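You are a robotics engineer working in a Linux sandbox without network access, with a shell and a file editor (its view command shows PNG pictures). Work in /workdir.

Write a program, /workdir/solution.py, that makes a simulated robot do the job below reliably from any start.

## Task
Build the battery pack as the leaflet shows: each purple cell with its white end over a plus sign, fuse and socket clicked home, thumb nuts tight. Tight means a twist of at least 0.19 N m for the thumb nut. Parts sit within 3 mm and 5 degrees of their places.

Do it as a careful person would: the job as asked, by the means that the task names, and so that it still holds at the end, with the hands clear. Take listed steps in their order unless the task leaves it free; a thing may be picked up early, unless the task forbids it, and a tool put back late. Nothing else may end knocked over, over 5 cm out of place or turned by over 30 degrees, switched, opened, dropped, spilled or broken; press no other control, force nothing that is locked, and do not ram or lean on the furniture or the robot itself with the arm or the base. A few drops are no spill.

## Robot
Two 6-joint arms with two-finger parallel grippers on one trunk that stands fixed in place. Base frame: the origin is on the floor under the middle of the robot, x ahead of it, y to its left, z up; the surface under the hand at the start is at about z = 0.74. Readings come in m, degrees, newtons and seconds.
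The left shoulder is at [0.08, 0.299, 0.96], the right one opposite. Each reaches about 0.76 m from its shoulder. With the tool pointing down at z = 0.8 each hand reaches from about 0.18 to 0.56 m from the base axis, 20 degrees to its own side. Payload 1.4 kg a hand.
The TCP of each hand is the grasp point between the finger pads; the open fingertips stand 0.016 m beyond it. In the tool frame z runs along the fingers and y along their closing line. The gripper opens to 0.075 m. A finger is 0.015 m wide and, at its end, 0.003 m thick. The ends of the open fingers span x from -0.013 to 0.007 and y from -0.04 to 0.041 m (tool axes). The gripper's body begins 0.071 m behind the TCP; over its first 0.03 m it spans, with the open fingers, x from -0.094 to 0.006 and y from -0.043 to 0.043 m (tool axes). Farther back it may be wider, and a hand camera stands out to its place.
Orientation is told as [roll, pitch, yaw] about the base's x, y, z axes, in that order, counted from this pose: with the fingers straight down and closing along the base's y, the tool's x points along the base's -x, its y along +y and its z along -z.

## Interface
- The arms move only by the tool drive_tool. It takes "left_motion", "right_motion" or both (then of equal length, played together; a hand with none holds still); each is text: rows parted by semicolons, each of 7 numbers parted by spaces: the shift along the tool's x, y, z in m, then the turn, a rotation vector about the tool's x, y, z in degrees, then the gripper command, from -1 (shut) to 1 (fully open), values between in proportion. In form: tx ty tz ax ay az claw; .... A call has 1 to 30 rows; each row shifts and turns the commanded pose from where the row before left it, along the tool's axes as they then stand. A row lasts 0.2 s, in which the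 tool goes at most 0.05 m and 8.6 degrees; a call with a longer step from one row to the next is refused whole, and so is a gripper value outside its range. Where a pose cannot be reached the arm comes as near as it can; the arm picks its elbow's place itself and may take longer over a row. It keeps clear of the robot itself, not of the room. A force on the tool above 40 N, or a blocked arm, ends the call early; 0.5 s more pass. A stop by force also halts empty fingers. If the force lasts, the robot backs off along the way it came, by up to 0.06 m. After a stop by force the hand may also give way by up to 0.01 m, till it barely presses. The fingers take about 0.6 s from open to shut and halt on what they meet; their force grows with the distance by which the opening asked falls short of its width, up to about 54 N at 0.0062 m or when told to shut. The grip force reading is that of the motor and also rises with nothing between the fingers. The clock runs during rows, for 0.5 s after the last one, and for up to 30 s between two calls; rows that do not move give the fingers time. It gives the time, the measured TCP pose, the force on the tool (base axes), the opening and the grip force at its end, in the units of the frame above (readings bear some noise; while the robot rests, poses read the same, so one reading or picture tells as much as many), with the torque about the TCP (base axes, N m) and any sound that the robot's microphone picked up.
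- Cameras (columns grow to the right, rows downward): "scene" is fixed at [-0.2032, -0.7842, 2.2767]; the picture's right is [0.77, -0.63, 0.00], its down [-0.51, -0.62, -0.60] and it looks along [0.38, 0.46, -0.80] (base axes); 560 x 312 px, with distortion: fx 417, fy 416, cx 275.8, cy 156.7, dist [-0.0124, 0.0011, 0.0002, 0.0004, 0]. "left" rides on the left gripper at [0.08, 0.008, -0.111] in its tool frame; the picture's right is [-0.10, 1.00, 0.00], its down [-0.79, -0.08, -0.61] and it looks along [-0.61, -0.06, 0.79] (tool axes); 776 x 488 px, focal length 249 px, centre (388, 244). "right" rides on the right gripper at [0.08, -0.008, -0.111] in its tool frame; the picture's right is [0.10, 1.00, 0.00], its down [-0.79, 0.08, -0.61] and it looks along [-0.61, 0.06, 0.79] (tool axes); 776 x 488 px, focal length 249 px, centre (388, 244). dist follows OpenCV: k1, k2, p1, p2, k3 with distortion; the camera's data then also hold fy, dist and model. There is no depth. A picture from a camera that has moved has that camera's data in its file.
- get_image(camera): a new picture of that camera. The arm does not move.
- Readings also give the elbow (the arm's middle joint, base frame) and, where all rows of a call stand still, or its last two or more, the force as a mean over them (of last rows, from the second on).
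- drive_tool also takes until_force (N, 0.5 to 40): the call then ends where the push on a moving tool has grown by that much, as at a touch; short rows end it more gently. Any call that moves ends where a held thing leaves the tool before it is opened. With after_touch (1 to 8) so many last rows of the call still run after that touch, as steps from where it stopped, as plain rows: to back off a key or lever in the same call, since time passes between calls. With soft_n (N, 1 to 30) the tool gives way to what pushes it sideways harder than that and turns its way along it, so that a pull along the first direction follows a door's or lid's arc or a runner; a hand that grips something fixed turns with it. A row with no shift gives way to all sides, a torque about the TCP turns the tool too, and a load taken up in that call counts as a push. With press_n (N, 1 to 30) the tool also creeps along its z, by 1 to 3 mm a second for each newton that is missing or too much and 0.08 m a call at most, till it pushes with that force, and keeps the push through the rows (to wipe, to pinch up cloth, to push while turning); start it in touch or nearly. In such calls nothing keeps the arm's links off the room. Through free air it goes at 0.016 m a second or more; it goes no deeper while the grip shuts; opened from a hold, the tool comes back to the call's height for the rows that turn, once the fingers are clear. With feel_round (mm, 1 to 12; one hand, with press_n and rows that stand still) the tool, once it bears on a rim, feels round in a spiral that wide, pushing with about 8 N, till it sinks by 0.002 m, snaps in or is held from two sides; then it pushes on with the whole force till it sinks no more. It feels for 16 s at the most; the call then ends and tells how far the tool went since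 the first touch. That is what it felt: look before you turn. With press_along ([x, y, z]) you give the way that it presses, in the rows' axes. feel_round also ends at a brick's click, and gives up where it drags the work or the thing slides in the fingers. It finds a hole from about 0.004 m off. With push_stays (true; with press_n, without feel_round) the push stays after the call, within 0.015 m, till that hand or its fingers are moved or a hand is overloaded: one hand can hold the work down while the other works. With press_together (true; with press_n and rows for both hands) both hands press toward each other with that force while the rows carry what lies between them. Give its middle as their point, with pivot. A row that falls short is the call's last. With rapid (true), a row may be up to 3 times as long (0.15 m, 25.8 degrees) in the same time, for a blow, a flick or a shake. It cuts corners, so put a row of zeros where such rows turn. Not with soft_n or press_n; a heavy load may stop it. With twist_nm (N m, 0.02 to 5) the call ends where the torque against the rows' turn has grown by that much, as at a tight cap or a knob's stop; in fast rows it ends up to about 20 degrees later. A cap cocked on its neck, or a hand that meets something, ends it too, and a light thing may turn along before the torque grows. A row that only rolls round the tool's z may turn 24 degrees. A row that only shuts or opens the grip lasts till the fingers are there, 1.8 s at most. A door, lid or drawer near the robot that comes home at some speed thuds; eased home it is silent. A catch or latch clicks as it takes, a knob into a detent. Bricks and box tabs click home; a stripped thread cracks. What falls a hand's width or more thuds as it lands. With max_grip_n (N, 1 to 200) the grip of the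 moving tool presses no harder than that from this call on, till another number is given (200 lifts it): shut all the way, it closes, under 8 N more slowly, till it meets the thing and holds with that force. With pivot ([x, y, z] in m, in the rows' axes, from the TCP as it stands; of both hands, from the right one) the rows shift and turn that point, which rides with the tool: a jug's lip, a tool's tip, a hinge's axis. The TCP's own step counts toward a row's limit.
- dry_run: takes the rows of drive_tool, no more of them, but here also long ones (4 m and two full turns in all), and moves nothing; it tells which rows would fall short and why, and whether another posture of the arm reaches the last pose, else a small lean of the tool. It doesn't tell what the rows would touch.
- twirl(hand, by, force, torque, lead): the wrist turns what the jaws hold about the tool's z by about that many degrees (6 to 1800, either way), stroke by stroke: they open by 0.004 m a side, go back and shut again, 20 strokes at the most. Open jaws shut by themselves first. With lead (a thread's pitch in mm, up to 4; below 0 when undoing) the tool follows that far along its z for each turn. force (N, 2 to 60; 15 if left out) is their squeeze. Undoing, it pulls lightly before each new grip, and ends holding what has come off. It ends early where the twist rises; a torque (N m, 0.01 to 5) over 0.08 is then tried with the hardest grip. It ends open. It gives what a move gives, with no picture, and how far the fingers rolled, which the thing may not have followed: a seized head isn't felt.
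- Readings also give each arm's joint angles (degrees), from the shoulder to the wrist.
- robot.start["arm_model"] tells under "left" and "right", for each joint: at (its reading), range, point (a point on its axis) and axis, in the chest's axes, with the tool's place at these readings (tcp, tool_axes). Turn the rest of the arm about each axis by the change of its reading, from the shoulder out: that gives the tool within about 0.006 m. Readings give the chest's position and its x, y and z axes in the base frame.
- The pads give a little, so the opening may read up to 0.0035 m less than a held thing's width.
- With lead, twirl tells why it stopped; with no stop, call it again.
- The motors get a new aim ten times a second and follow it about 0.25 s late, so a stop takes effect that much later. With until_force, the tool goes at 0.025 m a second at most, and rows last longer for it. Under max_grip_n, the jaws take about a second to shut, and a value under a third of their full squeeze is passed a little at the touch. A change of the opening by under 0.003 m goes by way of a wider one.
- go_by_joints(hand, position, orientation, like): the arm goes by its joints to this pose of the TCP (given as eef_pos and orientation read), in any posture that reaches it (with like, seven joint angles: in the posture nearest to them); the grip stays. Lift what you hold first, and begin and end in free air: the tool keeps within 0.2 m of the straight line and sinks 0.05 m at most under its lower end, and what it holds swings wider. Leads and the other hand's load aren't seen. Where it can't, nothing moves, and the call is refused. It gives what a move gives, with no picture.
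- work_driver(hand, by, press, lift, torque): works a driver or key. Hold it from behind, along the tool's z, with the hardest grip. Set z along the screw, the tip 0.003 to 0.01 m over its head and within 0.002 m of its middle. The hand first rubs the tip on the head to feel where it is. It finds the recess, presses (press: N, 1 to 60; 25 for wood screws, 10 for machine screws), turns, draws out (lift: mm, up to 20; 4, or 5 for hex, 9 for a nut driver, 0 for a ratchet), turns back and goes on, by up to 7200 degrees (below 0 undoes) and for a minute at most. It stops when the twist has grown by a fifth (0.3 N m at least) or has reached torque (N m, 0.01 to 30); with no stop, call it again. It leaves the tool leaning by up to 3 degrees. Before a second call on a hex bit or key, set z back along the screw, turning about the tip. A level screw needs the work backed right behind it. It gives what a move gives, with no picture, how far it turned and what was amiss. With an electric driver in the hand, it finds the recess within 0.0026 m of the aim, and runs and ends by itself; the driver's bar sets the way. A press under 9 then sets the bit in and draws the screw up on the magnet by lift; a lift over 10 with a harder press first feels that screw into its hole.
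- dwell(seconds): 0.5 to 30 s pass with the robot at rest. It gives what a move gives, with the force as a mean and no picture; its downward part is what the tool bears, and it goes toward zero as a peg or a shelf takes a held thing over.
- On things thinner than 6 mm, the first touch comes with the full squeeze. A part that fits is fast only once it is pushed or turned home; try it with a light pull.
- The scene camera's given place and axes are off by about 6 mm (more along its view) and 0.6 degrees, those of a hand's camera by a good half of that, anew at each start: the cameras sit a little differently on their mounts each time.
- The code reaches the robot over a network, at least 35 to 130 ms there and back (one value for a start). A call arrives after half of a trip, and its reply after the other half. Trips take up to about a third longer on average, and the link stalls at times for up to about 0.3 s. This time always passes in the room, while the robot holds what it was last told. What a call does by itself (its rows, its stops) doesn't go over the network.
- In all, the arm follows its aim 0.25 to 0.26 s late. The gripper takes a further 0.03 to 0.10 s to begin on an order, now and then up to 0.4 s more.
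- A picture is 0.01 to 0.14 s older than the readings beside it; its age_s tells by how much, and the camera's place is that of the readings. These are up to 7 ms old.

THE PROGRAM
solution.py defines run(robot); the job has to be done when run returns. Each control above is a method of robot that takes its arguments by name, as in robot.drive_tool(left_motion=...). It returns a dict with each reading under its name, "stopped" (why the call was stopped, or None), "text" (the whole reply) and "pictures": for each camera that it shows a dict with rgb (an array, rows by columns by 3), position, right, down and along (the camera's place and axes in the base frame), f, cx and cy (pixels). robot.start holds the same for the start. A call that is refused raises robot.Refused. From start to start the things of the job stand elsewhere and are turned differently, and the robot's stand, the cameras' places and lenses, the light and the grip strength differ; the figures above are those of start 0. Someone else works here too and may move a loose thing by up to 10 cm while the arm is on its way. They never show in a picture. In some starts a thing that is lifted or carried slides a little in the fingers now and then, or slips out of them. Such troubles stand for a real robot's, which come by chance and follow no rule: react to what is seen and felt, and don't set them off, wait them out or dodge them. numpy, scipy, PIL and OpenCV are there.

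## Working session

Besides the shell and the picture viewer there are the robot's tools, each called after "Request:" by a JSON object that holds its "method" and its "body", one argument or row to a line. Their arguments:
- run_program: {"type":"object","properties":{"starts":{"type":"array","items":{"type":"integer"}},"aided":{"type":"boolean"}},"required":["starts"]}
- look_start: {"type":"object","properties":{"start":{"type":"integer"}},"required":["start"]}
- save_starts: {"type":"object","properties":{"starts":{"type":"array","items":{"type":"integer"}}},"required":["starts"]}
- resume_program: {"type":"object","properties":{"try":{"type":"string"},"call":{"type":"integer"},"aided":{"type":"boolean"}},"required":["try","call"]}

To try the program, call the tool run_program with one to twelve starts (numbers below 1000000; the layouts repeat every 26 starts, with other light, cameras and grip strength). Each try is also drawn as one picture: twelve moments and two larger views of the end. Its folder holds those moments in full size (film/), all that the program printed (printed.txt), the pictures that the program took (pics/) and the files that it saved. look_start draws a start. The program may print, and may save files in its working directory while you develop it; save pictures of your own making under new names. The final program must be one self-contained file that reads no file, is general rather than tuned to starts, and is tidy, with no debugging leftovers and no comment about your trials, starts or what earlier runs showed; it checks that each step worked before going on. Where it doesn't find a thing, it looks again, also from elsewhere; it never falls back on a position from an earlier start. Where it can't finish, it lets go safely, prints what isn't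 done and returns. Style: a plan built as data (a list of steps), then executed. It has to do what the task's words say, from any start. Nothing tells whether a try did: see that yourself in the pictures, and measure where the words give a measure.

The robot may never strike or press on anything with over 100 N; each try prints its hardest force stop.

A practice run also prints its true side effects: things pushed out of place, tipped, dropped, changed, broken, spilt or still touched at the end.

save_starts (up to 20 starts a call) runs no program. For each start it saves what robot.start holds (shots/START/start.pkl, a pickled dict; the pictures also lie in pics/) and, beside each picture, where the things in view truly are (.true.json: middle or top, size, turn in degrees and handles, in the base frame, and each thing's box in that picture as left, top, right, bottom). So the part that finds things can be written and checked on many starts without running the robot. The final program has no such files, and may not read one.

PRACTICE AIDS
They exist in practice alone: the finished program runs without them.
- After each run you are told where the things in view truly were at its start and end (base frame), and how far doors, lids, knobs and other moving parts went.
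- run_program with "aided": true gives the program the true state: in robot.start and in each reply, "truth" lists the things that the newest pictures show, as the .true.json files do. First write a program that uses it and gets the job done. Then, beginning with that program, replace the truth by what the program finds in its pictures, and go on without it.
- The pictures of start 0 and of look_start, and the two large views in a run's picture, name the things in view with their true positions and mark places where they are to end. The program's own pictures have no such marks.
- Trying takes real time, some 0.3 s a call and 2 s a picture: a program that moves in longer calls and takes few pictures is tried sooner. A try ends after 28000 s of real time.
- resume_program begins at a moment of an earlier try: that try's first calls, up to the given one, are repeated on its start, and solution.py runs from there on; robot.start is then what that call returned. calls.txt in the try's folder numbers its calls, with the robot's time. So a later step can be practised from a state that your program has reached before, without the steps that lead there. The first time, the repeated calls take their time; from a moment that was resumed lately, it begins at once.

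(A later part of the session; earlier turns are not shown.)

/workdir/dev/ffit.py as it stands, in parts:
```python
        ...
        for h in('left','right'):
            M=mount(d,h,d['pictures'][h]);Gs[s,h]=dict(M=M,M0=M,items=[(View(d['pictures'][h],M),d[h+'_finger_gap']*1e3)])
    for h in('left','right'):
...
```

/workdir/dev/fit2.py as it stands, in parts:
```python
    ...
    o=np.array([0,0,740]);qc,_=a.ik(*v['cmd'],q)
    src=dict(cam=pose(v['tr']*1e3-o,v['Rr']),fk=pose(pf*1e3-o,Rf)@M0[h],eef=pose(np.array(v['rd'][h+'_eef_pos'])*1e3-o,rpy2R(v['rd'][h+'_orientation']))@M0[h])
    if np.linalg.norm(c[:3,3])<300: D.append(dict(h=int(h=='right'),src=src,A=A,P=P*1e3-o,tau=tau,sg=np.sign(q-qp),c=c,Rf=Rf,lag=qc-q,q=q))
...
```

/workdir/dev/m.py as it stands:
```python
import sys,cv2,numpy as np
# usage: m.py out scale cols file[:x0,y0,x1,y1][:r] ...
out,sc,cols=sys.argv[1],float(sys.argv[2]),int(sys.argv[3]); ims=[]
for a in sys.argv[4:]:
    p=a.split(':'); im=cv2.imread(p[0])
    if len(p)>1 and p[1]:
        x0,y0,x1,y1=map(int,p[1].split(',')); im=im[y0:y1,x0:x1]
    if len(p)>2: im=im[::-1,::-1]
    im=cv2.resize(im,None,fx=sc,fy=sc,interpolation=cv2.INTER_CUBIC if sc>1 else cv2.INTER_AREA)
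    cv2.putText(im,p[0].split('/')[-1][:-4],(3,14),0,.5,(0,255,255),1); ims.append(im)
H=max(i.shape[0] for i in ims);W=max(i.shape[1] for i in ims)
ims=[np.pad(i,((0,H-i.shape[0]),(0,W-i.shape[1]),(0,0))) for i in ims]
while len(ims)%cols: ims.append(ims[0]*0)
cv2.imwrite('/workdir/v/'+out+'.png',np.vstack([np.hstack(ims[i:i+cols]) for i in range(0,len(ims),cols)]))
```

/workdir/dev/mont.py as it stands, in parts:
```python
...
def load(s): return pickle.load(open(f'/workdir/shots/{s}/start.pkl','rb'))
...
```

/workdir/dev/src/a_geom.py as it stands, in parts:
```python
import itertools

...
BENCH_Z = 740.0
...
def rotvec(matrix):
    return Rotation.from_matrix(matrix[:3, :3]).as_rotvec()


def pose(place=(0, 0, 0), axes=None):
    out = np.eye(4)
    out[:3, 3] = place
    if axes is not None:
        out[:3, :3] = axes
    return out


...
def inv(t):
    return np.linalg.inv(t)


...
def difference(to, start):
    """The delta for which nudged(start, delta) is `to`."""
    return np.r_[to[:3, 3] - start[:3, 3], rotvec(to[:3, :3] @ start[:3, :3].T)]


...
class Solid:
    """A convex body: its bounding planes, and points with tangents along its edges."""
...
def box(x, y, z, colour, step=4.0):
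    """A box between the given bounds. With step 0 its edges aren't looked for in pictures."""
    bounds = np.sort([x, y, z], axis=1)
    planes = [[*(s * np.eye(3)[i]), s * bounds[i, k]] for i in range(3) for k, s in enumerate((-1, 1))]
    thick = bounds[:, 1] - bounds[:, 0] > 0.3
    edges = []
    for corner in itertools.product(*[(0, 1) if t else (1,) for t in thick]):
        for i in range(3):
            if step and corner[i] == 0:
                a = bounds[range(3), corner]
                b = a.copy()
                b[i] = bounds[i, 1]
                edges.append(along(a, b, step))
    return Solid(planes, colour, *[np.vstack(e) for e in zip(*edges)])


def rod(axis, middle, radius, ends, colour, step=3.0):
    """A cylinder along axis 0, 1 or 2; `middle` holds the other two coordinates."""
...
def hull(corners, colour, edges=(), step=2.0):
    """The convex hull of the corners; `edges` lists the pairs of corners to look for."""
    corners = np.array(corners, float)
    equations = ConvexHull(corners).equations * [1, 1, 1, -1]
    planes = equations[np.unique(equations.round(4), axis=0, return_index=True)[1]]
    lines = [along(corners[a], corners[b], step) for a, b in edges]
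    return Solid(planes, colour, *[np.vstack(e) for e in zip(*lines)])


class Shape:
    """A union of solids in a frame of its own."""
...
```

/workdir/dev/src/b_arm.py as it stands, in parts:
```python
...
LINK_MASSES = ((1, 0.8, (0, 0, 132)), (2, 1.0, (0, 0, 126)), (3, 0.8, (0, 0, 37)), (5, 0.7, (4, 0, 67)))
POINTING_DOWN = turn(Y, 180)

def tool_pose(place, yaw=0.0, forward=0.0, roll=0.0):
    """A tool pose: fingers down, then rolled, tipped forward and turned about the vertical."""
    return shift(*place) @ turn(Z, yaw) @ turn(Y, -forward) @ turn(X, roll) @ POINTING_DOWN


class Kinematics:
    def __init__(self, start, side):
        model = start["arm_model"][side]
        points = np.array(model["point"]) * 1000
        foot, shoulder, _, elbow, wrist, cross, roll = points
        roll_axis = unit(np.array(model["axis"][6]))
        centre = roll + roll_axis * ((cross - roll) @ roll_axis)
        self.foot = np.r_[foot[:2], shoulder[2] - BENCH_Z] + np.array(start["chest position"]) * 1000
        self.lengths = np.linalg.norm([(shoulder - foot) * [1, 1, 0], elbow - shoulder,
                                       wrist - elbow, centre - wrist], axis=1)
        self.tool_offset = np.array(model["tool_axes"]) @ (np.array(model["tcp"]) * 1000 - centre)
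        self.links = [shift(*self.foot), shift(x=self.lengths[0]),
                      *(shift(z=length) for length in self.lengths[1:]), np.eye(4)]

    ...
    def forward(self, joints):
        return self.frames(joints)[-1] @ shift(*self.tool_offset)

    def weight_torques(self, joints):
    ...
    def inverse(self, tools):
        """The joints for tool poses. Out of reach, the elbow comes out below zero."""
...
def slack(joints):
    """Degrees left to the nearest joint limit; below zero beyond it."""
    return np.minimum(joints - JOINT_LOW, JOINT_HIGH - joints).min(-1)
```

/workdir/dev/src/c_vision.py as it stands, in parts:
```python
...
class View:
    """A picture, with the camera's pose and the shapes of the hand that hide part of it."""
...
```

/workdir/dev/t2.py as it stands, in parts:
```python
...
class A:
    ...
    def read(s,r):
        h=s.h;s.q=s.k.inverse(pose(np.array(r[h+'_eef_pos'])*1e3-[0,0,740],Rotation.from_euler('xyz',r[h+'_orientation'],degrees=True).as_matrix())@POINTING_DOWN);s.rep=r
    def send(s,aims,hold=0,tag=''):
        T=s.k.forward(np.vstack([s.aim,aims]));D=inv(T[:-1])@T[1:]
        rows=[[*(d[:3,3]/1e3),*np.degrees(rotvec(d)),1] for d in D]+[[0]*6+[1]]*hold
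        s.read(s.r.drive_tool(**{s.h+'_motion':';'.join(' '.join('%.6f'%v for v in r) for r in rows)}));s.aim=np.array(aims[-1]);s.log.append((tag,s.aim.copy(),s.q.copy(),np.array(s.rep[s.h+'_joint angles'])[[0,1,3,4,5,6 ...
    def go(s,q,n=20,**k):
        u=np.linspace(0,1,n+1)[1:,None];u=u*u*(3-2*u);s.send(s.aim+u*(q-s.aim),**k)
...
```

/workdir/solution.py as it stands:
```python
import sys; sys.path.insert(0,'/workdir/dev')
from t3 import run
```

Request:
{"method": "run_program", "body": {
  "starts": [4]
}}

```text
start 4: the program ran to its end; ended at 370 s after 199 calls; force stops 1, the hardest at 45 N; side effects: none; picture: runs/011_start4/film.png
truly, at the start (base frame, m): battery cell middle [0.475, 0.242, 0.753], turned -90.0 degrees; battery cell middle [0.475, 0.2, 0.753], turned -90.0 degrees; battery cell middle [0.475, 0.158, 0.753], turned -90.0 degrees; battery cell middle [0.666, -0.081, 0.749], turned 45.0 degrees; battery cell middle [0.377, 0.247, 0.756], turned -122.0 degrees; battery cell middle [0.395, 0.2, 0.753], turned -90.0 degrees; battery cell middle [0.395, 0.158, 0.753], turned -90.0 degrees; battery cell middle [0.395, 0.116, 0.753], turned -90.0 degrees; contact plate middle [0.651, 0.167, 0.761], turned -61.0 degrees; contact plate middle [0.69, 0.189, 0.761], turned -61.0 degrees; control board middle [0.357, -0.491, 0.75], turned -81.0 degrees; hold-down bar middle [0.412, -0.454, 0.747], turned -88.0 degrees; pack lid middle [0.419, -0.144, 0.759], turned -72.0 degrees; fuse middle [0.601, -0.603, 0.744], turned 116.0 degrees; output socket middle [0.583, -0.462, 0.762], turned -49.0 degrees; thumb nut middle [0.663, -0.534, 0.747], turned -66.0 degrees
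truly, at the end (base frame, m): battery cell middle [0.475, 0.242, 0.753], turned -90.0 degrees; battery cell middle [0.475, 0.2, 0.753], turned -90.0 degrees; battery cell middle [0.475, 0.158, 0.753], turned -90.0 degrees; battery cell middle [0.666, -0.081, 0.749], turned 45.0 degrees; battery cell middle [0.377, 0.247, 0.756], turned -122.0 degrees; battery cell middle [0.395, 0.2, 0.753], turned -90.0 degrees; battery cell middle [0.395, 0.158, 0.753], turned -90.0 degrees; battery cell middle [0.395, 0.116, 0.753], turned -90.0 degrees; contact plate middle [0.651, 0.167, 0.761], turned -61.0 degrees; contact plate middle [0.69, 0.189, 0.761], turned -61.0 degrees; control board middle [0.357, -0.491, 0.75], turned -81.0 degrees; hold-down bar middle [0.412, -0.454, 0.747], turned -88.0 degrees; pack lid middle [0.419, -0.144, 0.759], turned -72.0 degrees; fuse middle [0.601, -0.603, 0.744], turned 116.0 degrees; output socket middle [0.583, -0.462, 0.762], turned -49.0 degrees; thumb nut middle [0.663, -0.534, 0.747], turned -66.0 degrees
1.2 -0.8 -0.1] z [2.8 2.7 3.7 2.5 2.9 3.1 2.1 2.5 2.9]
left 2.5 0 mean [-0.96  0.03  2.08] sd [0.34 0.41 0.94] x [-1.2 -0.8 -1.2 -0.5 -0.9 -0.4 -1.2 -0.9 -1.5] z [-0.1  1.7  1.7  3.   2.   3.4  2.   2.4  2.6]
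left 6 0 mean [-1.3  -0.24  2.88] sd [0.75 0.28 0.63] x [-1.5  0.  -2.2 -2.  -1.1 -1.  -2.4 -0.9 -0.6] z [1.3 3.5 3.2 2.7 3.1 2.7 3.3 2.7 3.4]
left 3 1 mean [-0.31 -0.13  1.99] sd [0.79 0.43 1.49] x [-1.3 -1.3 -0.6 -1.  -0.3  0.2 -0.2  1.1  0.6] z [-1.  -0.4  2.8  2.   3.2  2.4  3.2  2.7  3. ]
left 1.5 1 mean [ 0.02 -0.62  2.46] sd [0.53 0.26 0.85] x [-0.8 -0.7 -0.3 -0.1  0.3 -0.1  0.6  0.7  0.6] z [0.8 1.1 2.5 2.7 3.3 3.1 2.7 3.2 2.7]
right 1 0 mean [-0.92 -0.47  4.98] sd [0.7  0.35 1.76] x [-2.  -1.  -0.4  0.  -0.2 -1.4 -0.7 -0.6 -2. ] z [1.3 3.  4.5 5.  5.7 5.4 6.7 7.4 5.8]
right 2.5 0 mean [-1.64 -0.72  6.81] sd [0.58 0.17 1.43] x [-1.5 -2.7 -1.7 -2.  -2.  -1.6 -1.8 -0.7 -0.8] z [4.7 4.5 6.  6.4 7.  8.5 7.7 8.3 8.2]
right 6 0 mean [-3.14 -0.8   5.29] sd [0.68 0.41 1.25] x [-3.1 -1.6 -3.1 -3.7 -2.4 -3.3 -3.6 -3.7 -3.8] z [2.4 6.  4.5 4.4 6.7 6.1 5.5 6.2 5.8]
right 3 1 mean [-2.5  -0.84  5.34] sd [0.62 0.36 1.31] x [-1.5 -2.7 -3.1 -3.5 -1.9 -1.9 -2.9 -2.2 -2.8] z [4.3 3.5 3.7 4.4 6.9 6.6 6.1 7.  5.6]
right 1.5 1 mean [-2.64 -0.66  5.26] sd [0.22 0.25 0.97] x [-2.5 -2.9 -2.6 -2.8 -3.  -2.4 -2.3 -2.7 -2.6] z [4.  4.  4.8 4.5 5.1 6.2 6.9 5.8 6. ]
0 28 [ 323.7 -229.3   31.7] [-0.41  0.91 -0.56 -1.13  0.17  0.49] [0.3, -0.5, 1.1] [-0.01, 0.03, 0.02] None
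0 21 [ 325.  -229.    23.7] [-0.42  0.61 -0.36 -0.94  0.15  0.48] [-0.4, -1.0, 0.4] [-0.04, 0.04, 0.0] None
0 14 [ 324.9 -228.9   17.6] [-0.45  0.86 -0.48 -0.97  0.13  0.45] [0.2, -1.1, 1.3] [0.01, 0.03, 0.01] None
0 7 [ 324.1 -228.8   14.2] [-0.42  1.39 -0.29 -1.96  0.29  0.48] [1.4, -3.9, 19.5] [0.59, 0.06, 0.01] None
0 0 [ 320.1 -229.6   11.5] [-0.22  1.97 -0.18 -3.68  0.71  0.69] [3.2, -5.4, 30.6] [1.01, 0.0, -0.12] None
30 28 [ 322.5 -227.6   29.2] [-0.34  1.17 -0.37 -1.87  1.08  0.33] [-0.2, -0.9, 2.0] [0.0, 0.04, 0.05] None
30 21 [ 322.8 -227.7   22.1] [-0.27  1.13 -0.46 -1.62  1.14  0.33] [0.2, 0.1, 1.4] [-0.01, 0.04, 0.0] None
30 14 [ 322.  -227.8   14.9] [-0.33  1.15 -0.56 -1.66  1.09  0.34] [-3.1, -1.9, 10.2] [0.29, 0.09, 0.17] None
30 7 [ 321.7 -227.8   14.5] [-0.31  3.22 -0.57 -3.59  1.17  0.38] [-3.3, -2.6, 14.4] [0.54, 0.08, 0.17] stopped in row 2 (right hand): the force on the tool passed its limit at 45 N (the readings are from after the stop); the commanded pose is now the measured one
```

```bash
cd /workdir/dev; cat > t3.py <<'E'
from t2 import *
def run(robot):
    a=A(robot,'right');P=tool_pose((480,-250,140));a.go(a.k.inverse(P),hold=5);q0=a.q.copy();out=[]
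    for j in(1,2,3):
        R=[]
        for d in [.1]*16+[-.1]*16:
            a.send([a.aim+d*np.eye(6)[j]]);q1=a.q.copy();a.send([a.aim],hold=5);R.append(np.r_[a.aim-q0,q1-q0,a.q-q0,a.rep['right_wrist_force']])
        out.append(R)
    pickle.dump(np.array(out),open('t3.pkl','wb'))
E
```

```text
(no output)
```

Request:
{"method": "run_program", "body": {
  "starts": [4]
}}

```text
start 4: the program ran to its end; ended at 258 s after 193 calls; force stops 0; side effects: none; picture: runs/012_start4/film.png
truly, at the start (base frame, m): battery cell middle [0.475, 0.242, 0.753], turned -90.0 degrees; battery cell middle [0.475, 0.2, 0.753], turned -90.0 degrees; battery cell middle [0.475, 0.158, 0.753], turned -90.0 degrees; battery cell middle [0.666, -0.081, 0.749], turned 45.0 degrees; battery cell middle [0.377, 0.247, 0.756], turned -122.0 degrees; battery cell middle [0.395, 0.2, 0.753], turned -90.0 degrees; battery cell middle [0.395, 0.158, 0.753], turned -90.0 degrees; battery cell middle [0.395, 0.116, 0.753], turned -90.0 degrees; contact plate middle [0.651, 0.167, 0.761], turned -61.0 degrees; contact plate middle [0.69, 0.189, 0.761], turned -61.0 degrees; control board middle [0.357, -0.491, 0.75], turned -81.0 degrees; hold-down bar middle [0.412, -0.454, 0.747], turned -88.0 degrees; pack lid middle [0.419, -0.144, 0.759], turned -72.0 degrees; fuse middle [0.601, -0.603, 0.744], turned 116.0 degrees; output socket middle [0.583, -0.462, 0.762], turned -49.0 degrees; thumb nut middle [0.663, -0.534, 0.747], turned -66.0 degrees
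truly, at the end (base frame, m): battery cell middle [0.475, 0.242, 0.753], turned -90.0 degrees; battery cell middle [0.475, 0.2, 0.753], turned -90.0 degrees; battery cell middle [0.475, 0.158, 0.753], turned -90.0 degrees; battery cell middle [0.666, -0.081, 0.749], turned 45.0 degrees; battery cell middle [0.377, 0.247, 0.756], turned -122.0 degrees; battery cell middle [0.395, 0.2, 0.753], turned -90.0 degrees; battery cell middle [0.395, 0.158, 0.753], turned -90.0 degrees; battery cell middle [0.395, 0.116, 0.753], turned -90.0 degrees; contact plate middle [0.651, 0.167, 0.761], turned -61.0 degrees; contact plate middle [0.69, 0.189, 0.761], turned -61.0 degrees; control board middle [0.357, -0.491, 0.75], turned -81.0 degrees; hold-down bar middle [0.412, -0.454, 0.747], turned -88.0 degrees; pack lid middle [0.419, -0.144, 0.759], turned -72.0 degrees; fuse middle [0.601, -0.603, 0.744], turned 116.0 degrees; output socket middle [0.583, -0.462, 0.762], turned -49.0 degrees; thumb nut middle [0.663, -0.534, 0.747], turned -66.0 degrees
```

```bash
cd /workdir/dev; python3 -c "
import pickle,numpy as np
np.set_printoptions(suppress=True,linewidth=220)
o=pickle.load(open('../runs/012_start4/t3.pkl','rb'))
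f=lambda v:' '.join('%4d'%round(x*100) for x in v)
for k,j in enumerate((1,2,3)):
  R=o[k];print('joint',j);print('aim ',f(R[:,j]));print('q1  ',f(R[:,6+j]))
  for i in (1,2,3): print('q2',i,f(R[:,12+i]))
  print('Fz  ',f(R[:,20]/10))
"
```

```text
joint 1
aim     6   16   26   36   46   56   66   76   86   96  106  116  126  136  146  156  146  136  126  116  106   96   86   76   66   56   46   36   26   16    6   -4
q1      0   -3   -3    4    3   52   55   60   60   53   53   68  108  111  115  117  127  143  148  134  139  126  124  126  127  126   73   66   71   71   20   16
q2 1   -3   -6   -3    2    0   52   55   54   58   60   60  105  108  112  115  114  124  143  144  134  138  126  114  116  126  116   60   71   61   61   13   19
q2 2   10   19   58   64   76   22   17   25   36   61   89   41   36   45   42   48   36    0  -11    8   24   42   35   15  -36  -24   57   12   23   12   86   71
q2 3   -7  -14  -25  -36  -57  -44  -42  -49  -54  -50  -59  -56  -54  -66  -66  -71  -60  -53  -33  -41  -30  -46  -47  -39    1  -11  -26  -11  -23  -22  -47  -38
Fz     11    4    1   13   10   -3   -2    2   10   -2    2    4    1    2    1   12    9    0    1   -1   -6    4  -10   -6   -8   -4   -1  -11   -2  -12    7  -11
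joint 2
aim    61   71   81   91  101  111  121  131  141  151  161  171  181  191  201  211  201  191  181  171  161  151  141  131  121  111  101   91   81   71   61   51
q1    109  144  137  211   80   67   95  145  152   79   98  112  157  214  206  157  122  171  171  136  121   88  103   54   94   62   29   81   41   38   25   11
q2 1   -7   -8  -21  -39    1   -2   -5  -15   -5   31   34   28   19    8   11   23   36   22   22   25   27   28   30   25   35   28   41   20   37   29   28   34
q2 2  112  137  155  211   67   74  105  152  139   72  105  117  157  211  205  166  118  171  169  124  121   99   95   94   78   64   22   72   29   31   18    6
q2 3  -54  -67  -83 -120  -57  -61  -68  -85  -72  -41  -36  -42  -44  -58  -54  -47  -31  -41  -39  -37  -36  -35  -34  -47  -32  -41  -21  -40  -24  -29  -35  -29
Fz     -4   -1    0    0    2   -9   10   13    5  -12    8   -9    3    9   -2   -3   -8  -10    1   -2   -1  -10   -4    0    1    8   -9   -4  -12   -1    4  -13
joint 3
aim   -44  -34  -24  -14   -4    6   16   26   36   46   56   66   76   86   96  106   96   86   76   66   56   46   36   26   16    6   -4  -14  -24  -34  -44  -54
q1    -26  -41  -25  -28  -39  -22  -32  -30  -32   19   47   41   34   34   33   69   86   88   95   94   90   97   84   83   49   34   20   22   20   27   29    0
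q2 1   33   16   29   16    3   16    2   -2  -13    4   -6   -4   -7  -10   -2    9    0    2    9    7   11   17   20   20    7   11    2    7    5   11   14   11
q2 2    4   28    7   39   88   53   70   74  109   33   46   59   65   70   55   27   40   38    1   23   19    5   -3   -5   55   52   58   38   25   13    7   26
q2 3  -26  -43  -25  -44  -39  -18  -30  -31  -34   45   31   37   34   32   49   86   72   73   93   92   92  100   96   88   39   39   22   27   22   29   32    5
Fz      2    9   -3   12   -2  -19    0   -1   -4    3  -11    5    2    2   10  -14    3   -4    3    5   -5   -2   -5  -13   -1  -12   -7   -7    0    1   -4    7
```

```bash
cd /workdir/dev; cat > t3.py <<'E'
from t2 import *
def run(robot):
    a=A(robot,'right');P=tool_pose((480,-250,140));a.go(a.k.inverse(P),hold=5)
    def ease(d,n): return np.diff(d*(1-(1-np.linspace(0,1,n+1))**2))
    def ss(d,n): u=np.linspace(0,1,n+1);return np.diff(d*u*u*(3-2*u))
    V={'tiny':([.001],{}),'0.3':([.3,-.3],{}),'6x.05':([.05,-.05]*4,{}),'ud4':([*ss(-4,2),*ease(4,6)],{}),'ud10':([*ss(-10,3),*ease(10,12)],{}),'ud10 hold':([*ss(-10,3),*ease(10,12),0,0,0,0],{}),
       'ud10 slow':([*ss(-10,5),*ease(10,25)],{}),'ud10 fast':([-5,-5,5,5],{}),'ud10 uf':([*ss(-10,3),*ease(10,12)],dict(until_force=30)),'ud20':([*ss(-20,6),*ss(20,16)],{})}
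    for k,(dz,kw) in V.items():
        E=[]
        for i in range(10):
            a.read(robot.drive_tool(right_motion=';'.join('0 0 %.7f 0 0 0 1'%(z/1e3) for z in dz),**kw));E.append(difference(a.k.forward(a.q),P)[:3])
        E=np.array(E);print(k.ljust(10),E.mean(0),E.std(0),E[:,0].round(1),E[:,2].round(1))
E
```

```text
(no output)
```

Request:
{"method": "run_program", "body": {
  "starts": [4]
}}

```text
start 4: the program ran to its end; ended at 315 s after 101 calls; force stops 0; side effects: none; picture: runs/013_start4/film.png
truly, at the start (base frame, m): battery cell middle [0.475, 0.242, 0.753], turned -90.0 degrees; battery cell middle [0.475, 0.2, 0.753], turned -90.0 degrees; battery cell middle [0.475, 0.158, 0.753], turned -90.0 degrees; battery cell middle [0.666, -0.081, 0.749], turned 45.0 degrees; battery cell middle [0.377, 0.247, 0.756], turned -122.0 degrees; battery cell middle [0.395, 0.2, 0.753], turned -90.0 degrees; battery cell middle [0.395, 0.158, 0.753], turned -90.0 degrees; battery cell middle [0.395, 0.116, 0.753], turned -90.0 degrees; contact plate middle [0.651, 0.167, 0.761], turned -61.0 degrees; contact plate middle [0.69, 0.189, 0.761], turned -61.0 degrees; control board middle [0.357, -0.491, 0.75], turned -81.0 degrees; hold-down bar middle [0.412, -0.454, 0.747], turned -88.0 degrees; pack lid middle [0.419, -0.144, 0.759], turned -72.0 degrees; fuse middle [0.601, -0.603, 0.744], turned 116.0 degrees; output socket middle [0.583, -0.462, 0.762], turned -49.0 degrees; thumb nut middle [0.663, -0.534, 0.747], turned -66.0 degrees
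truly, at the end (base frame, m): battery cell middle [0.475, 0.242, 0.753], turned -90.0 degrees; battery cell middle [0.475, 0.2, 0.753], turned -90.0 degrees; battery cell middle [0.475, 0.158, 0.753], turned -90.0 degrees; battery cell middle [0.666, -0.081, 0.749], turned 45.0 degrees; battery cell middle [0.377, 0.247, 0.756], turned -122.0 degrees; battery cell middle [0.395, 0.2, 0.753], turned -90.0 degrees; battery cell middle [0.395, 0.158, 0.753], turned -90.0 degrees; battery cell middle [0.395, 0.116, 0.753], turned -90.0 degrees; contact plate middle [0.651, 0.167, 0.761], turned -61.0 degrees; contact plate middle [0.69, 0.189, 0.761], turned -61.0 degrees; control board middle [0.357, -0.491, 0.75], turned -81.0 degrees; hold-down bar middle [0.412, -0.454, 0.747], turned -88.0 degrees; pack lid middle [0.419, -0.144, 0.759], turned -72.0 degrees; fuse middle [0.601, -0.603, 0.744], turned 116.0 degrees; output socket middle [0.583, -0.462, 0.762], turned -49.0 degrees; thumb nut middle [0.663, -0.534, 0.747], turned -66.0 degrees
tiny       [ 0.11 -0.62  1.93] [0.07 0.04 0.06] [0.  0.  0.1 0.1 0.1 0.1 0.1 0.2 0.2 0.2] [2.  2.  2.  2.  1.9 1.9 1.9 1.9 1.9 1.8]
0.3        [ 0.18 -0.53  1.33] [0.23 0.23 0.49] [ 0.2  0.2  0.2  0.2  0.1  0.1  0.8  0.1  0.  -0.1] [1.8 1.8 1.8 1.6 1.6 1.2 1.6 0.8 0.6 0.5]
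6x.05      [-0.39 -0.61  0.42] [0.6  0.29 0.4 ] [ 0.  -0.4 -1.6 -0.7 -0.4 -0.3 -0.1 -0.7 -0.6  0.9] [ 0.7  0.4 -0.3  0.2  0.3  0.4  0.7  0.2  0.3  1.3]
ud4        [-0.99 -0.49  0.25] [0.75 0.22 1.01] [ 0.4 -0.8 -0.9 -1.   0.  -2.4 -1.  -1.6 -1.1 -1.5] [ 2.   1.   0.8  0.7  1.2 -1.3 -0.7 -1.  -0.1 -0.1]
ud10       [-1.5  -0.13  0.33] [0.39 0.26 0.61] [-1.9 -2.  -1.3 -1.6 -1.2 -0.8 -1.  -2.  -1.6 -1.6] [ 0.1 -0.9  0.2  0.2  1.1  0.7  1.1 -0.4  0.9  0.3]
ud10 hold  [-1.31 -0.21  0.66] [0.36 0.35 0.59] [-0.9 -1.9 -1.6 -1.2 -1.1 -1.2 -1.8 -1.2 -1.5 -0.7] [1.1 0.3 0.  1.3 0.3 0.2 0.  1.1 0.5 1.8]
ud10 slow  [-1.06 -0.4   0.91] [0.51 0.18 0.59] [-0.2 -0.9 -1.  -0.7 -0.9 -1.3 -1.3 -0.9 -2.3 -1.1] [2.  0.7 0.8 0.7 1.1 0.3 0.5 1.9 0.1 1. ]
ud10 fast  [-1.56 -0.34  1.27] [0.73 0.29 0.84] [-1.6 -1.6 -0.7 -1.7 -2.6 -2.7 -1.4 -2.1 -0.5 -0.7] [ 1.2  1.1  2.5  1.1 -0.2  0.7  0.9  0.7  2.6  2.1]
ud10 uf    [-1.13 -0.36  1.33] [0.45 0.22 0.56] [-1.1 -1.6 -0.9 -1.4 -1.4 -0.3 -1.3 -1.8 -0.5 -1. ] [1.  1.1 1.6 1.3 1.2 2.5 0.9 0.4 2.  1.3]
ud20       [-1.14 -0.45  1.2 ] [0.31 0.24 0.49] [-1.  -1.  -1.5 -1.4 -0.7 -0.6 -1.4 -1.5 -1.  -1.3] [1.8 1.3 1.2 0.9 1.9 1.3 1.  0.3 0.6 1.7]
```

```bash
cd /workdir/dev/src; cat > d_hand.py <<'E'
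from b_arm import *  # dev
from c_vision import *  # dev

# ---------------------------------------------------------------- the hand

FULL_GAP = 75.0
TIP = 16.0
# Sections of a finger: tool z, front x, outer and inner face counted from half the gap.
FINGER_SECTIONS = ((TIP, -5.4, 2.74, 0.13), (2, -18, 5.24, 0.13), (-11, -29.8, 7.63, 0.96),
                   (-40, -56.4, 19.84, 2.88), (-54, -72, 28, 3.0))
FINGER_BACK = 5.65
HAND_COLOUR = (50, 52, 58)


@functools.lru_cache(maxsize=16)
def hand_shape(gap):
    solids = [box((-96, 12), (-46, 46), (-54, -112), HAND_COLOUR, 0),
              rod(2, (-43, 0), 32, (-100, -210), HAND_COLOUR, 0)]
    for side in (1, -1):
        for k in range(4):
            corners = [(x, side * (gap / 2 + y), z) for z, front, outer, inner in FINGER_SECTIONS[k:k + 2]
                       for x, y in ((front, inner), (FINGER_BACK, inner), (FINGER_BACK, outer), (front, inner + 1.5))]
            edges = [(0, 4), (2, 6)] * (k < 3) + [(0, 1), (1, 2), (2, 3), (3, 0)] * (k == 0)
            solids.append(hull(corners, HAND_COLOUR, edges, 1.5))
        solids.append(box((-80, 9), (0, side * (gap / 2 + 32)), (-52, -72), HAND_COLOUR, 0))
    return Shape(solids)


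def eased(count):
    """Shares of a way that starts and ends smoothly."""
    share = np.arange(1, count + 1) / count
    return share * share * (3 - 2 * share)


def reported_camera(picture):
    axes = Rotation.from_matrix(np.array([picture[k] for k in ("right", "down", "along")]).T).as_matrix()
    return pose(np.array(picture["position"]) * 1000 - BENCH_Z * Z, axes)


class Arm:
    """One arm. Its poses are true poses: the readings, corrected by the calibration."""

    def __init__(self, robot, side):
        self.robot, self.side = robot, side
        self.sign = 1 if side == "left" else -1
        self.model = Kinematics(robot.start, side)
        self.offsets, self.give = np.zeros(6), USUAL_GIVE.copy()
        self.read(robot.start)
        self.told_mount = inv(self.model.forward(self.joints)) @ reported_camera(robot.start["pictures"][side])
        self.mount = self.told_mount
        self.aim, self.lag = self.joints, np.zeros(6)
        self.opening = FULL_GAP

    def read(self, reply):
        name = self.side + "_"
        axes = Rotation.from_euler("xyz", reply[name + "orientation"], degrees=True).as_matrix()
        told = pose(np.array(reply[name + "eef_pos"]) * 1000 - BENCH_Z * Z, axes) @ POINTING_DOWN
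        self.joints = self.model.inverse(told)
        self.gap = reply[name + "finger_gap"] * 1000
        self.force = np.array(reply[name + "wrist_force"])
        self.moment = np.array(reply[name + "moment"])
        self.stopped, self.text = reply["stopped"], reply["text"]

    def tool_at(self, joints):
        return self.model.forward(joints + self.offsets + self.give * self.model.weight_torques(joints))

    def joints_for(self, tools):
        joints = self.model.inverse(tools) - self.offsets
        return joints - self.give * self.model.weight_torques(joints)

    @property
    def tool(self):
        return self.tool_at(self.joints)

    def send(self, aims, **options):
        """Plays one row for each joint aim. Tells whether they all ran."""
        tools = self.model.forward(np.vstack([self.aim, aims]))
        claw = np.clip(2 * self.opening / FULL_GAP - 1, -1, 1)
        rows = [" ".join(f"{v:.6f}" for v in (*step[:3, 3] / 1000, *np.degrees(rotvec(step)), claw))
                for step in inv(tools[:-1]) @ tools[1:]]
        for first in range(0, len(rows), 30):
            motion = {self.side + "_motion": "; ".join(rows[first:first + 30])}
            self.read(self.robot.drive_tool(**motion, **options))
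            if self.stopped:
                self.aim = self.joints
                return False
        self.aim = aims[-1]
        return True

    def follow(self, waypoints, pace=30.0, **options):
        """Goes through joint waypoints, at some `pace` mm a row at most, starting and ending smoothly."""
        corners = np.vstack([self.aim, np.atleast_2d(waypoints) + self.lag])
        fine = np.vstack([np.linspace(a, b, 8, endpoint=False) for a, b in zip(corners, corners[1:])] + [corners[-1]])
        tools = self.model.forward(fine)
        steps = inv(tools[:-1]) @ tools[1:]
        turns = np.degrees(Rotation.from_matrix(steps[:, :3, :3]).magnitude())
        rows = np.maximum(np.linalg.norm(steps[:, :3, 3], axis=1) / pace, turns / min(7.5, pace / 3))
        rows = np.r_[0, np.cumsum(rows + 1e-9)]
        count = int(np.ceil(rows[-1])) + 4
        speeds = np.minimum(1, (np.minimum(np.arange(count), np.arange(count)[::-1]) + 0.5) / 3.5)
        marks = np.cumsum(speeds) / speeds.sum() * rows[-1]
        return self.send(np.array([np.interp(marks, rows, column) for column in fine.T]).T, **options)

    def grip(self, opening, **options):
        self.opening = opening
        return self.send([self.aim], **options)

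    def look(self):
        picture = self.robot.get_image(camera=self.side)["pictures"][self.side]
        view = View(picture, None)
        view.arm, view.gap = self, self.gap
        view.joints = self.model.inverse(reported_camera(picture) @ inv(self.told_mount))
        self.situate(view)
        return view

    def situate(self, view):
        view.camera = self.tool_at(view.joints) @ self.mount
        view.riders = [(hand_shape(view.gap), inv(self.mount))]
E
sed -i 's/^import itertools/import functools\nimport itertools/' a_geom.py
sed -i 's/^POINTING_DOWN = turn(Y, 180)/USUAL_GIVE = np.array([0, 0.05, 0.1, 0.7, 0.7, 0])\nPOINTING_DOWN = turn(Y, 180)/' b_arm.py
python3 - <<'E'
s=open('a_geom.py').read()
s=s.replace("return Solid(planes, colour, *[np.vstack(e) for e in zip(*lines)])","return Solid(planes, colour, *[np.vstack(e) for e in zip(*lines)])")
open('a_geom.py','w').write(s)
E
cd ..; python3 fit2.py 2>&1 | sed -n '1,4p;11,13p'
cat > rec.py <<'E'
import pickle,numpy as np,cv2,glob,os,time
class Recorder:
    """logs calls and replies (pictures by number) so that a run can be replayed offline"""
    def __init__(s,robot,n0=0):
        s._r=robot;s.start=robot.start;s.Refused=robot.Refused;s.f=open('rec.pkl','wb');s.n=n0;s._dump('start',{},robot.start);s.truth=robot.start.get('truth')
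    def _dump(s,name,kw,r):
        r=dict(r)
        if r.get('pictures'): r['pictures']={k:{**p,'rgb':s.n} for k,p in r['pictures'].items()}
        pickle.dump((name,kw,r),s.f);s.f.flush()
    def __getattr__(s,name):
        def call(**kw):
            r=getattr(s._r,name)(**kw);s.n+=1;s._dump(name,kw,r);s.last=r
            if r.get('truth'): s.truth=r['truth']
            return r
        return call
def folder(run): return sorted(glob.glob('/workdir/runs/%s*'%run))[0] if not os.path.isdir(run) else run
def log(run):
    L=[];f=open(folder(run)+'/rec.pkl','rb')
    try:
        while 1: L.append(pickle.load(f))
    except EOFError: return L
def fill(run,r):
    r=dict(r)
    if r.get('pictures'): r['pictures']={k:{**p,'n':p['rgb'],'rgb':np.ascontiguousarray(cv2.imread(folder(run)+'/pics/%03d_%s.png'%(p['rgb'],k))[...,::-1])} for k,p in r['pictures'].items()}
    return r
class End(BaseException): pass
class Replay:
    class Refused(Exception): pass
    def __init__(s,run,stop=None): s.run=run;s.L=log(run);s.start=fill(run,s.L[0][2]);s.n=0;s.stop=stop
    def __getattr__(s,name):
        def call(**kw):
            k=s.n+1
            if name=='get_image':
                while k<len(s.L) and s.L[k][0]!=name: k+=1
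            elif k<len(s.L) and s.L[k][0]=='get_image': return s.last
            if k>=len(s.L) or (s.stop and k>s.stop): raise End()
            s.n=k;r=fill(s.run,s.L[k][2])
            if name!='get_image': s.last=r
            return r
        return call
E
cat > t4.py <<'E'
import sys; sys.path.insert(0,'/workdir/dev/src')
from d_hand import *
from rec import Recorder
import time
SURVEY=[(y,x,f) for k,y in enumerate((430,220,20)) for x,f in [(250,-8),(380,0),(470,15),(520,30)][::1-2*(k%2)]]
def run(robot):
    robot=Recorder(robot);t=time.time()
    for side in('left','right'):
        a=Arm(robot,side);home=a.joints
        for k,(y,x,f) in enumerate(SURVEY):
            y=y-20 if side=='left' else -y-70
            az=np.degrees(np.arctan2(y-300*a.sign,x-60))
            for back in range(0,200,10):
                q=a.joints_for(tool_pose((x-back,y,190),az*.4,f))
                if slack(q)>8: break
            a.opening=(75,50,25,8)[k%4];a.follow(q,40);a.look()
            if a.stopped or back: print(side,k,back,a.stopped)
        a.opening=75;a.follow(home,40)
    print(time.time()-t)
E
cd ..; echo "import sys; sys.path.insert(0,'/workdir/dev')
from t4 import run" > solution.py
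```

```text
62
cam 18 [0.92 0.89 0.84 0.18 0.23 0.15] [410.7   17.25  -1.6    0.26   1.14]
    off [ 0.    1.56 -1.11  1.58  0.38 -0.57] cam [ 0.85  3.58 -3.01  0.12  0.23 -0.54] g [ 0.   -0.04  0.15  0.63  0.68 -0.13] []
    off [ 0.7   0.04 -0.34 -0.06  0.94 -4.43] cam [-1.92 -0.91 -1.02 -0.07 -0.01 -0.64] g [0.   0.   0.28 0.86 0.02 0.56] []
cam 24 [0.82 0.89 0.7  0.17 0.22 0.12] [411.03  17.71  -0.52   0.31   0.96]
    off [-0.07  1.29 -0.48  1.8   0.41 -0.61] cam [ 0.83  3.43 -2.62  0.1   0.22 -0.55] g [ 0.   -0.02 -0.01  0.69  0.05 -0.35] [-0.06 -0.09  0.   -0.   -0.12 -0.1 ]
    off [ 0.74 -0.37  0.03  0.31  0.96 -4.47] cam [-1.81 -1.11 -0.54 -0.09 -0.02 -0.59] g [ 0.    0.05  0.12  0.85 -0.23  1.08] [-0.02 -0.08 -0.02 -0.05 -0.06 -0.08]
```

Request:
{"method": "run_program", "body": {
  "starts": [0,4,5]
}}

```text
start 0: the program ran to its end; ended at 60 s after 50 calls; force stops 0; side effects: none; picture: runs/014_start0/film.png
truly, at the start (base frame, m): battery cell middle [0.485, 0.399, 0.753], turned -82.0 degrees; battery cell middle [0.491, 0.358, 0.753], turned -82.0 degrees; battery cell middle [0.497, 0.316, 0.753], turned -82.0 degrees; battery cell middle [0.67, 0.145, 0.749], turned 147.0 degrees; battery cell middle [0.406, 0.388, 0.753], turned -82.0 degrees; battery cell middle [0.412, 0.347, 0.753], turned -82.0 degrees; battery cell middle [0.418, 0.305, 0.753], turned -82.0 degrees; battery cell middle [0.437, 0.178, 0.749], turned -112.0 degrees; contact plate middle [0.606, 0.31, 0.761], turned -94.0 degrees; contact plate middle [0.65, 0.307, 0.761], turned -94.0 degrees; control board middle [0.387, -0.231, 0.761], turned -72.0 degrees; hold-down bar middle [0.402, -0.26, 0.747], turned -103.0 degrees; pack lid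 middle [0.372, 0.016, 0.759], turned -87.0 degrees; fuse middle [0.661, -0.125, 0.744], turned -67.0 degrees; output socket middle [0.579, -0.345, 0.762], turned 168.0 degrees; thumb nut middle [0.47, -0.004, 0.747], turned 88.0 degrees
truly, at the end (base frame, m): battery cell middle [0.485, 0.399, 0.753], turned -82.0 degrees; battery cell middle [0.491, 0.358, 0.753], turned -82.0 degrees; battery cell middle [0.497, 0.316, 0.753], turned -82.0 degrees; battery cell middle [0.67, 0.145, 0.749], turned 147.0 degrees; battery cell middle [0.406, 0.388, 0.753], turned -82.0 degrees; battery cell middle [0.412, 0.347, 0.753], turned -82.0 degrees; battery cell middle [0.418, 0.305, 0.753], turned -82.0 degrees; battery cell middle [0.437, 0.178, 0.749], turned -112.0 degrees; contact plate middle [0.606, 0.31, 0.761], turned -94.0 degrees; contact plate middle [0.65, 0.307, 0.761], turned -94.0 degrees; control board middle [0.387, -0.231, 0.761], turned -72.0 degrees; hold-down bar middle [0.402, -0.26, 0.747], turned -103.0 degrees; pack lid middle [0.372, 0.016, 0.759], turned -87.0 degrees; fuse middle [0.661, -0.125, 0.744], turned -67.0 degrees; output socket middle [0.579, -0.345, 0.762], turned 168.0 degrees; thumb nut middle [0.47, -0.004, 0.747], turned 88.0 degrees
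left 8 50 None
left 9 70 None
left 10 20 None
58.927881956100464

start 4: the program ran to its end; ended at 64 s after 50 calls; force stops 0; side effects: none; picture: runs/014_start4/film.png
truly, at the start (base frame, m): battery cell middle [0.475, 0.242, 0.753], turned -90.0 degrees; battery cell middle [0.475, 0.2, 0.753], turned -90.0 degrees; battery cell middle [0.475, 0.158, 0.753], turned -90.0 degrees; battery cell middle [0.666, -0.081, 0.749], turned 45.0 degrees; battery cell middle [0.377, 0.247, 0.756], turned -122.0 degrees; battery cell middle [0.395, 0.2, 0.753], turned -90.0 degrees; battery cell middle [0.395, 0.158, 0.753], turned -90.0 degrees; battery cell middle [0.395, 0.116, 0.753], turned -90.0 degrees; contact plate middle [0.651, 0.167, 0.761], turned -61.0 degrees; contact plate middle [0.69, 0.189, 0.761], turned -61.0 degrees; control board middle [0.357, -0.491, 0.75], turned -81.0 degrees; hold-down bar middle [0.412, -0.454, 0.747], turned -88.0 degrees; pack lid middle [0.419, -0.144, 0.759], turned -72.0 degrees; fuse middle [0.601, -0.603, 0.744], turned 116.0 degrees; output socket middle [0.583, -0.462, 0.762], turned -49.0 degrees; thumb nut middle [0.663, -0.534, 0.747], turned -66.0 degrees
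truly, at the end (base frame, m): battery cell middle [0.475, 0.242, 0.753], turned -90.0 degrees; battery cell middle [0.475, 0.2, 0.753], turned -90.0 degrees; battery cell middle [0.475, 0.158, 0.753], turned -90.0 degrees; battery cell middle [0.666, -0.081, 0.749], turned 45.0 degrees; battery cell middle [0.377, 0.247, 0.756], turned -122.0 degrees; battery cell middle [0.395, 0.2, 0.753], turned -90.0 degrees; battery cell middle [0.395, 0.158, 0.753], turned -90.0 degrees; battery cell middle [0.395, 0.116, 0.753], turned -90.0 degrees; contact plate middle [0.651, 0.167, 0.761], turned -61.0 degrees; contact plate middle [0.69, 0.189, 0.761], turned -61.0 degrees; control board middle [0.357, -0.491, 0.75], turned -81.0 degrees; hold-down bar middle [0.412, -0.454, 0.747], turned -88.0 degrees; pack lid middle [0.419, -0.144, 0.759], turned -72.0 degrees; fuse middle [0.601, -0.603, 0.744], turned 116.0 degrees; output socket middle [0.583, -0.462, 0.762], turned -49.0 degrees; thumb nut middle [0.663, -0.534, 0.747], turned -66.0 degrees
left 8 50 None
left 9 70 None
left 10 20 None
60.12967777252197

start 5: the program ran to its end; ended at 63 s after 50 calls; force stops 0; side effects: none; picture: runs/014_start5/film.png
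truly, at the start (base frame, m): battery cell middle [0.321, 0.379, 0.753], turned -82.0 degrees; battery cell middle [0.326, 0.338, 0.753], turned -82.0 degrees; battery cell middle [0.332, 0.296, 0.753], turned -82.0 degrees; battery cell middle [0.335, 0.096, 0.749], turned -163.0 degrees; battery cell middle [0.238, 0.393, 0.753], turned -19.0 degrees; battery cell middle [0.247, 0.326, 0.753], turned -82.0 degrees; battery cell middle [0.253, 0.285, 0.753], turned -82.0 degrees; battery cell middle [0.259, 0.243, 0.753], turned -82.0 degrees; contact plate middle [0.488, 0.329, 0.761], turned -95.0 degrees; contact plate middle [0.532, 0.325, 0.761], turned -95.0 degrees; control board middle [0.176, -0.157, 0.75], turned 80.0 degrees; hold-down bar middle [0.252, -0.315, 0.747], turned -98.0 degrees; pack lid middle [0.258, 0.017, 0.759], turned -90.0 degrees; fuse middle [0.438, -0.271, 0.75], turned -15.0 degrees; output socket middle [0.456, -0.392, 0.762], turned -22.0 degrees; thumb nut middle [0.396, -0.184, 0.748], turned 125.0 degrees
truly, at the end (base frame, m): battery cell middle [0.321, 0.379, 0.753], turned -82.0 degrees; battery cell middle [0.326, 0.338, 0.753], turned -82.0 degrees; battery cell middle [0.332, 0.296, 0.753], turned -82.0 degrees; battery cell middle [0.335, 0.096, 0.749], turned -163.0 degrees; battery cell middle [0.238, 0.393, 0.753], turned -19.0 degrees; battery cell middle [0.247, 0.326, 0.753], turned -82.0 degrees; battery cell middle [0.253, 0.285, 0.753], turned -82.0 degrees; battery cell middle [0.259, 0.243, 0.753], turned -82.0 degrees; contact plate middle [0.488, 0.329, 0.761], turned -95.0 degrees; contact plate middle [0.532, 0.325, 0.761], turned -95.0 degrees; control board middle [0.176, -0.157, 0.75],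 turned 80.0 degrees; hold-down bar middle [0.252, -0.315, 0.747], turned -98.0 degrees; pack lid middle [0.258, 0.017, 0.759], turned -90.0 degrees; fuse middle [0.438, -0.271, 0.75], turned -15.0 degrees; output socket middle [0.456, -0.392, 0.762], turned -22.0 degrees; thumb nut middle [0.396, -0.184, 0.748], turned 125.0 degrees
left 8 50 None
left 9 70 None
left 10 20 None
60.579041719436646
```

```bash
cd /workdir/runs/014_start4/pics; python3 /workdir/dev/m.py a 0.5 4 $(ls *left.png | tail -n +2 | sed 's/$/::r/') $(ls *right.png | tail -n +2| sed 's/$/::r/')
```

```text
(no output)
```

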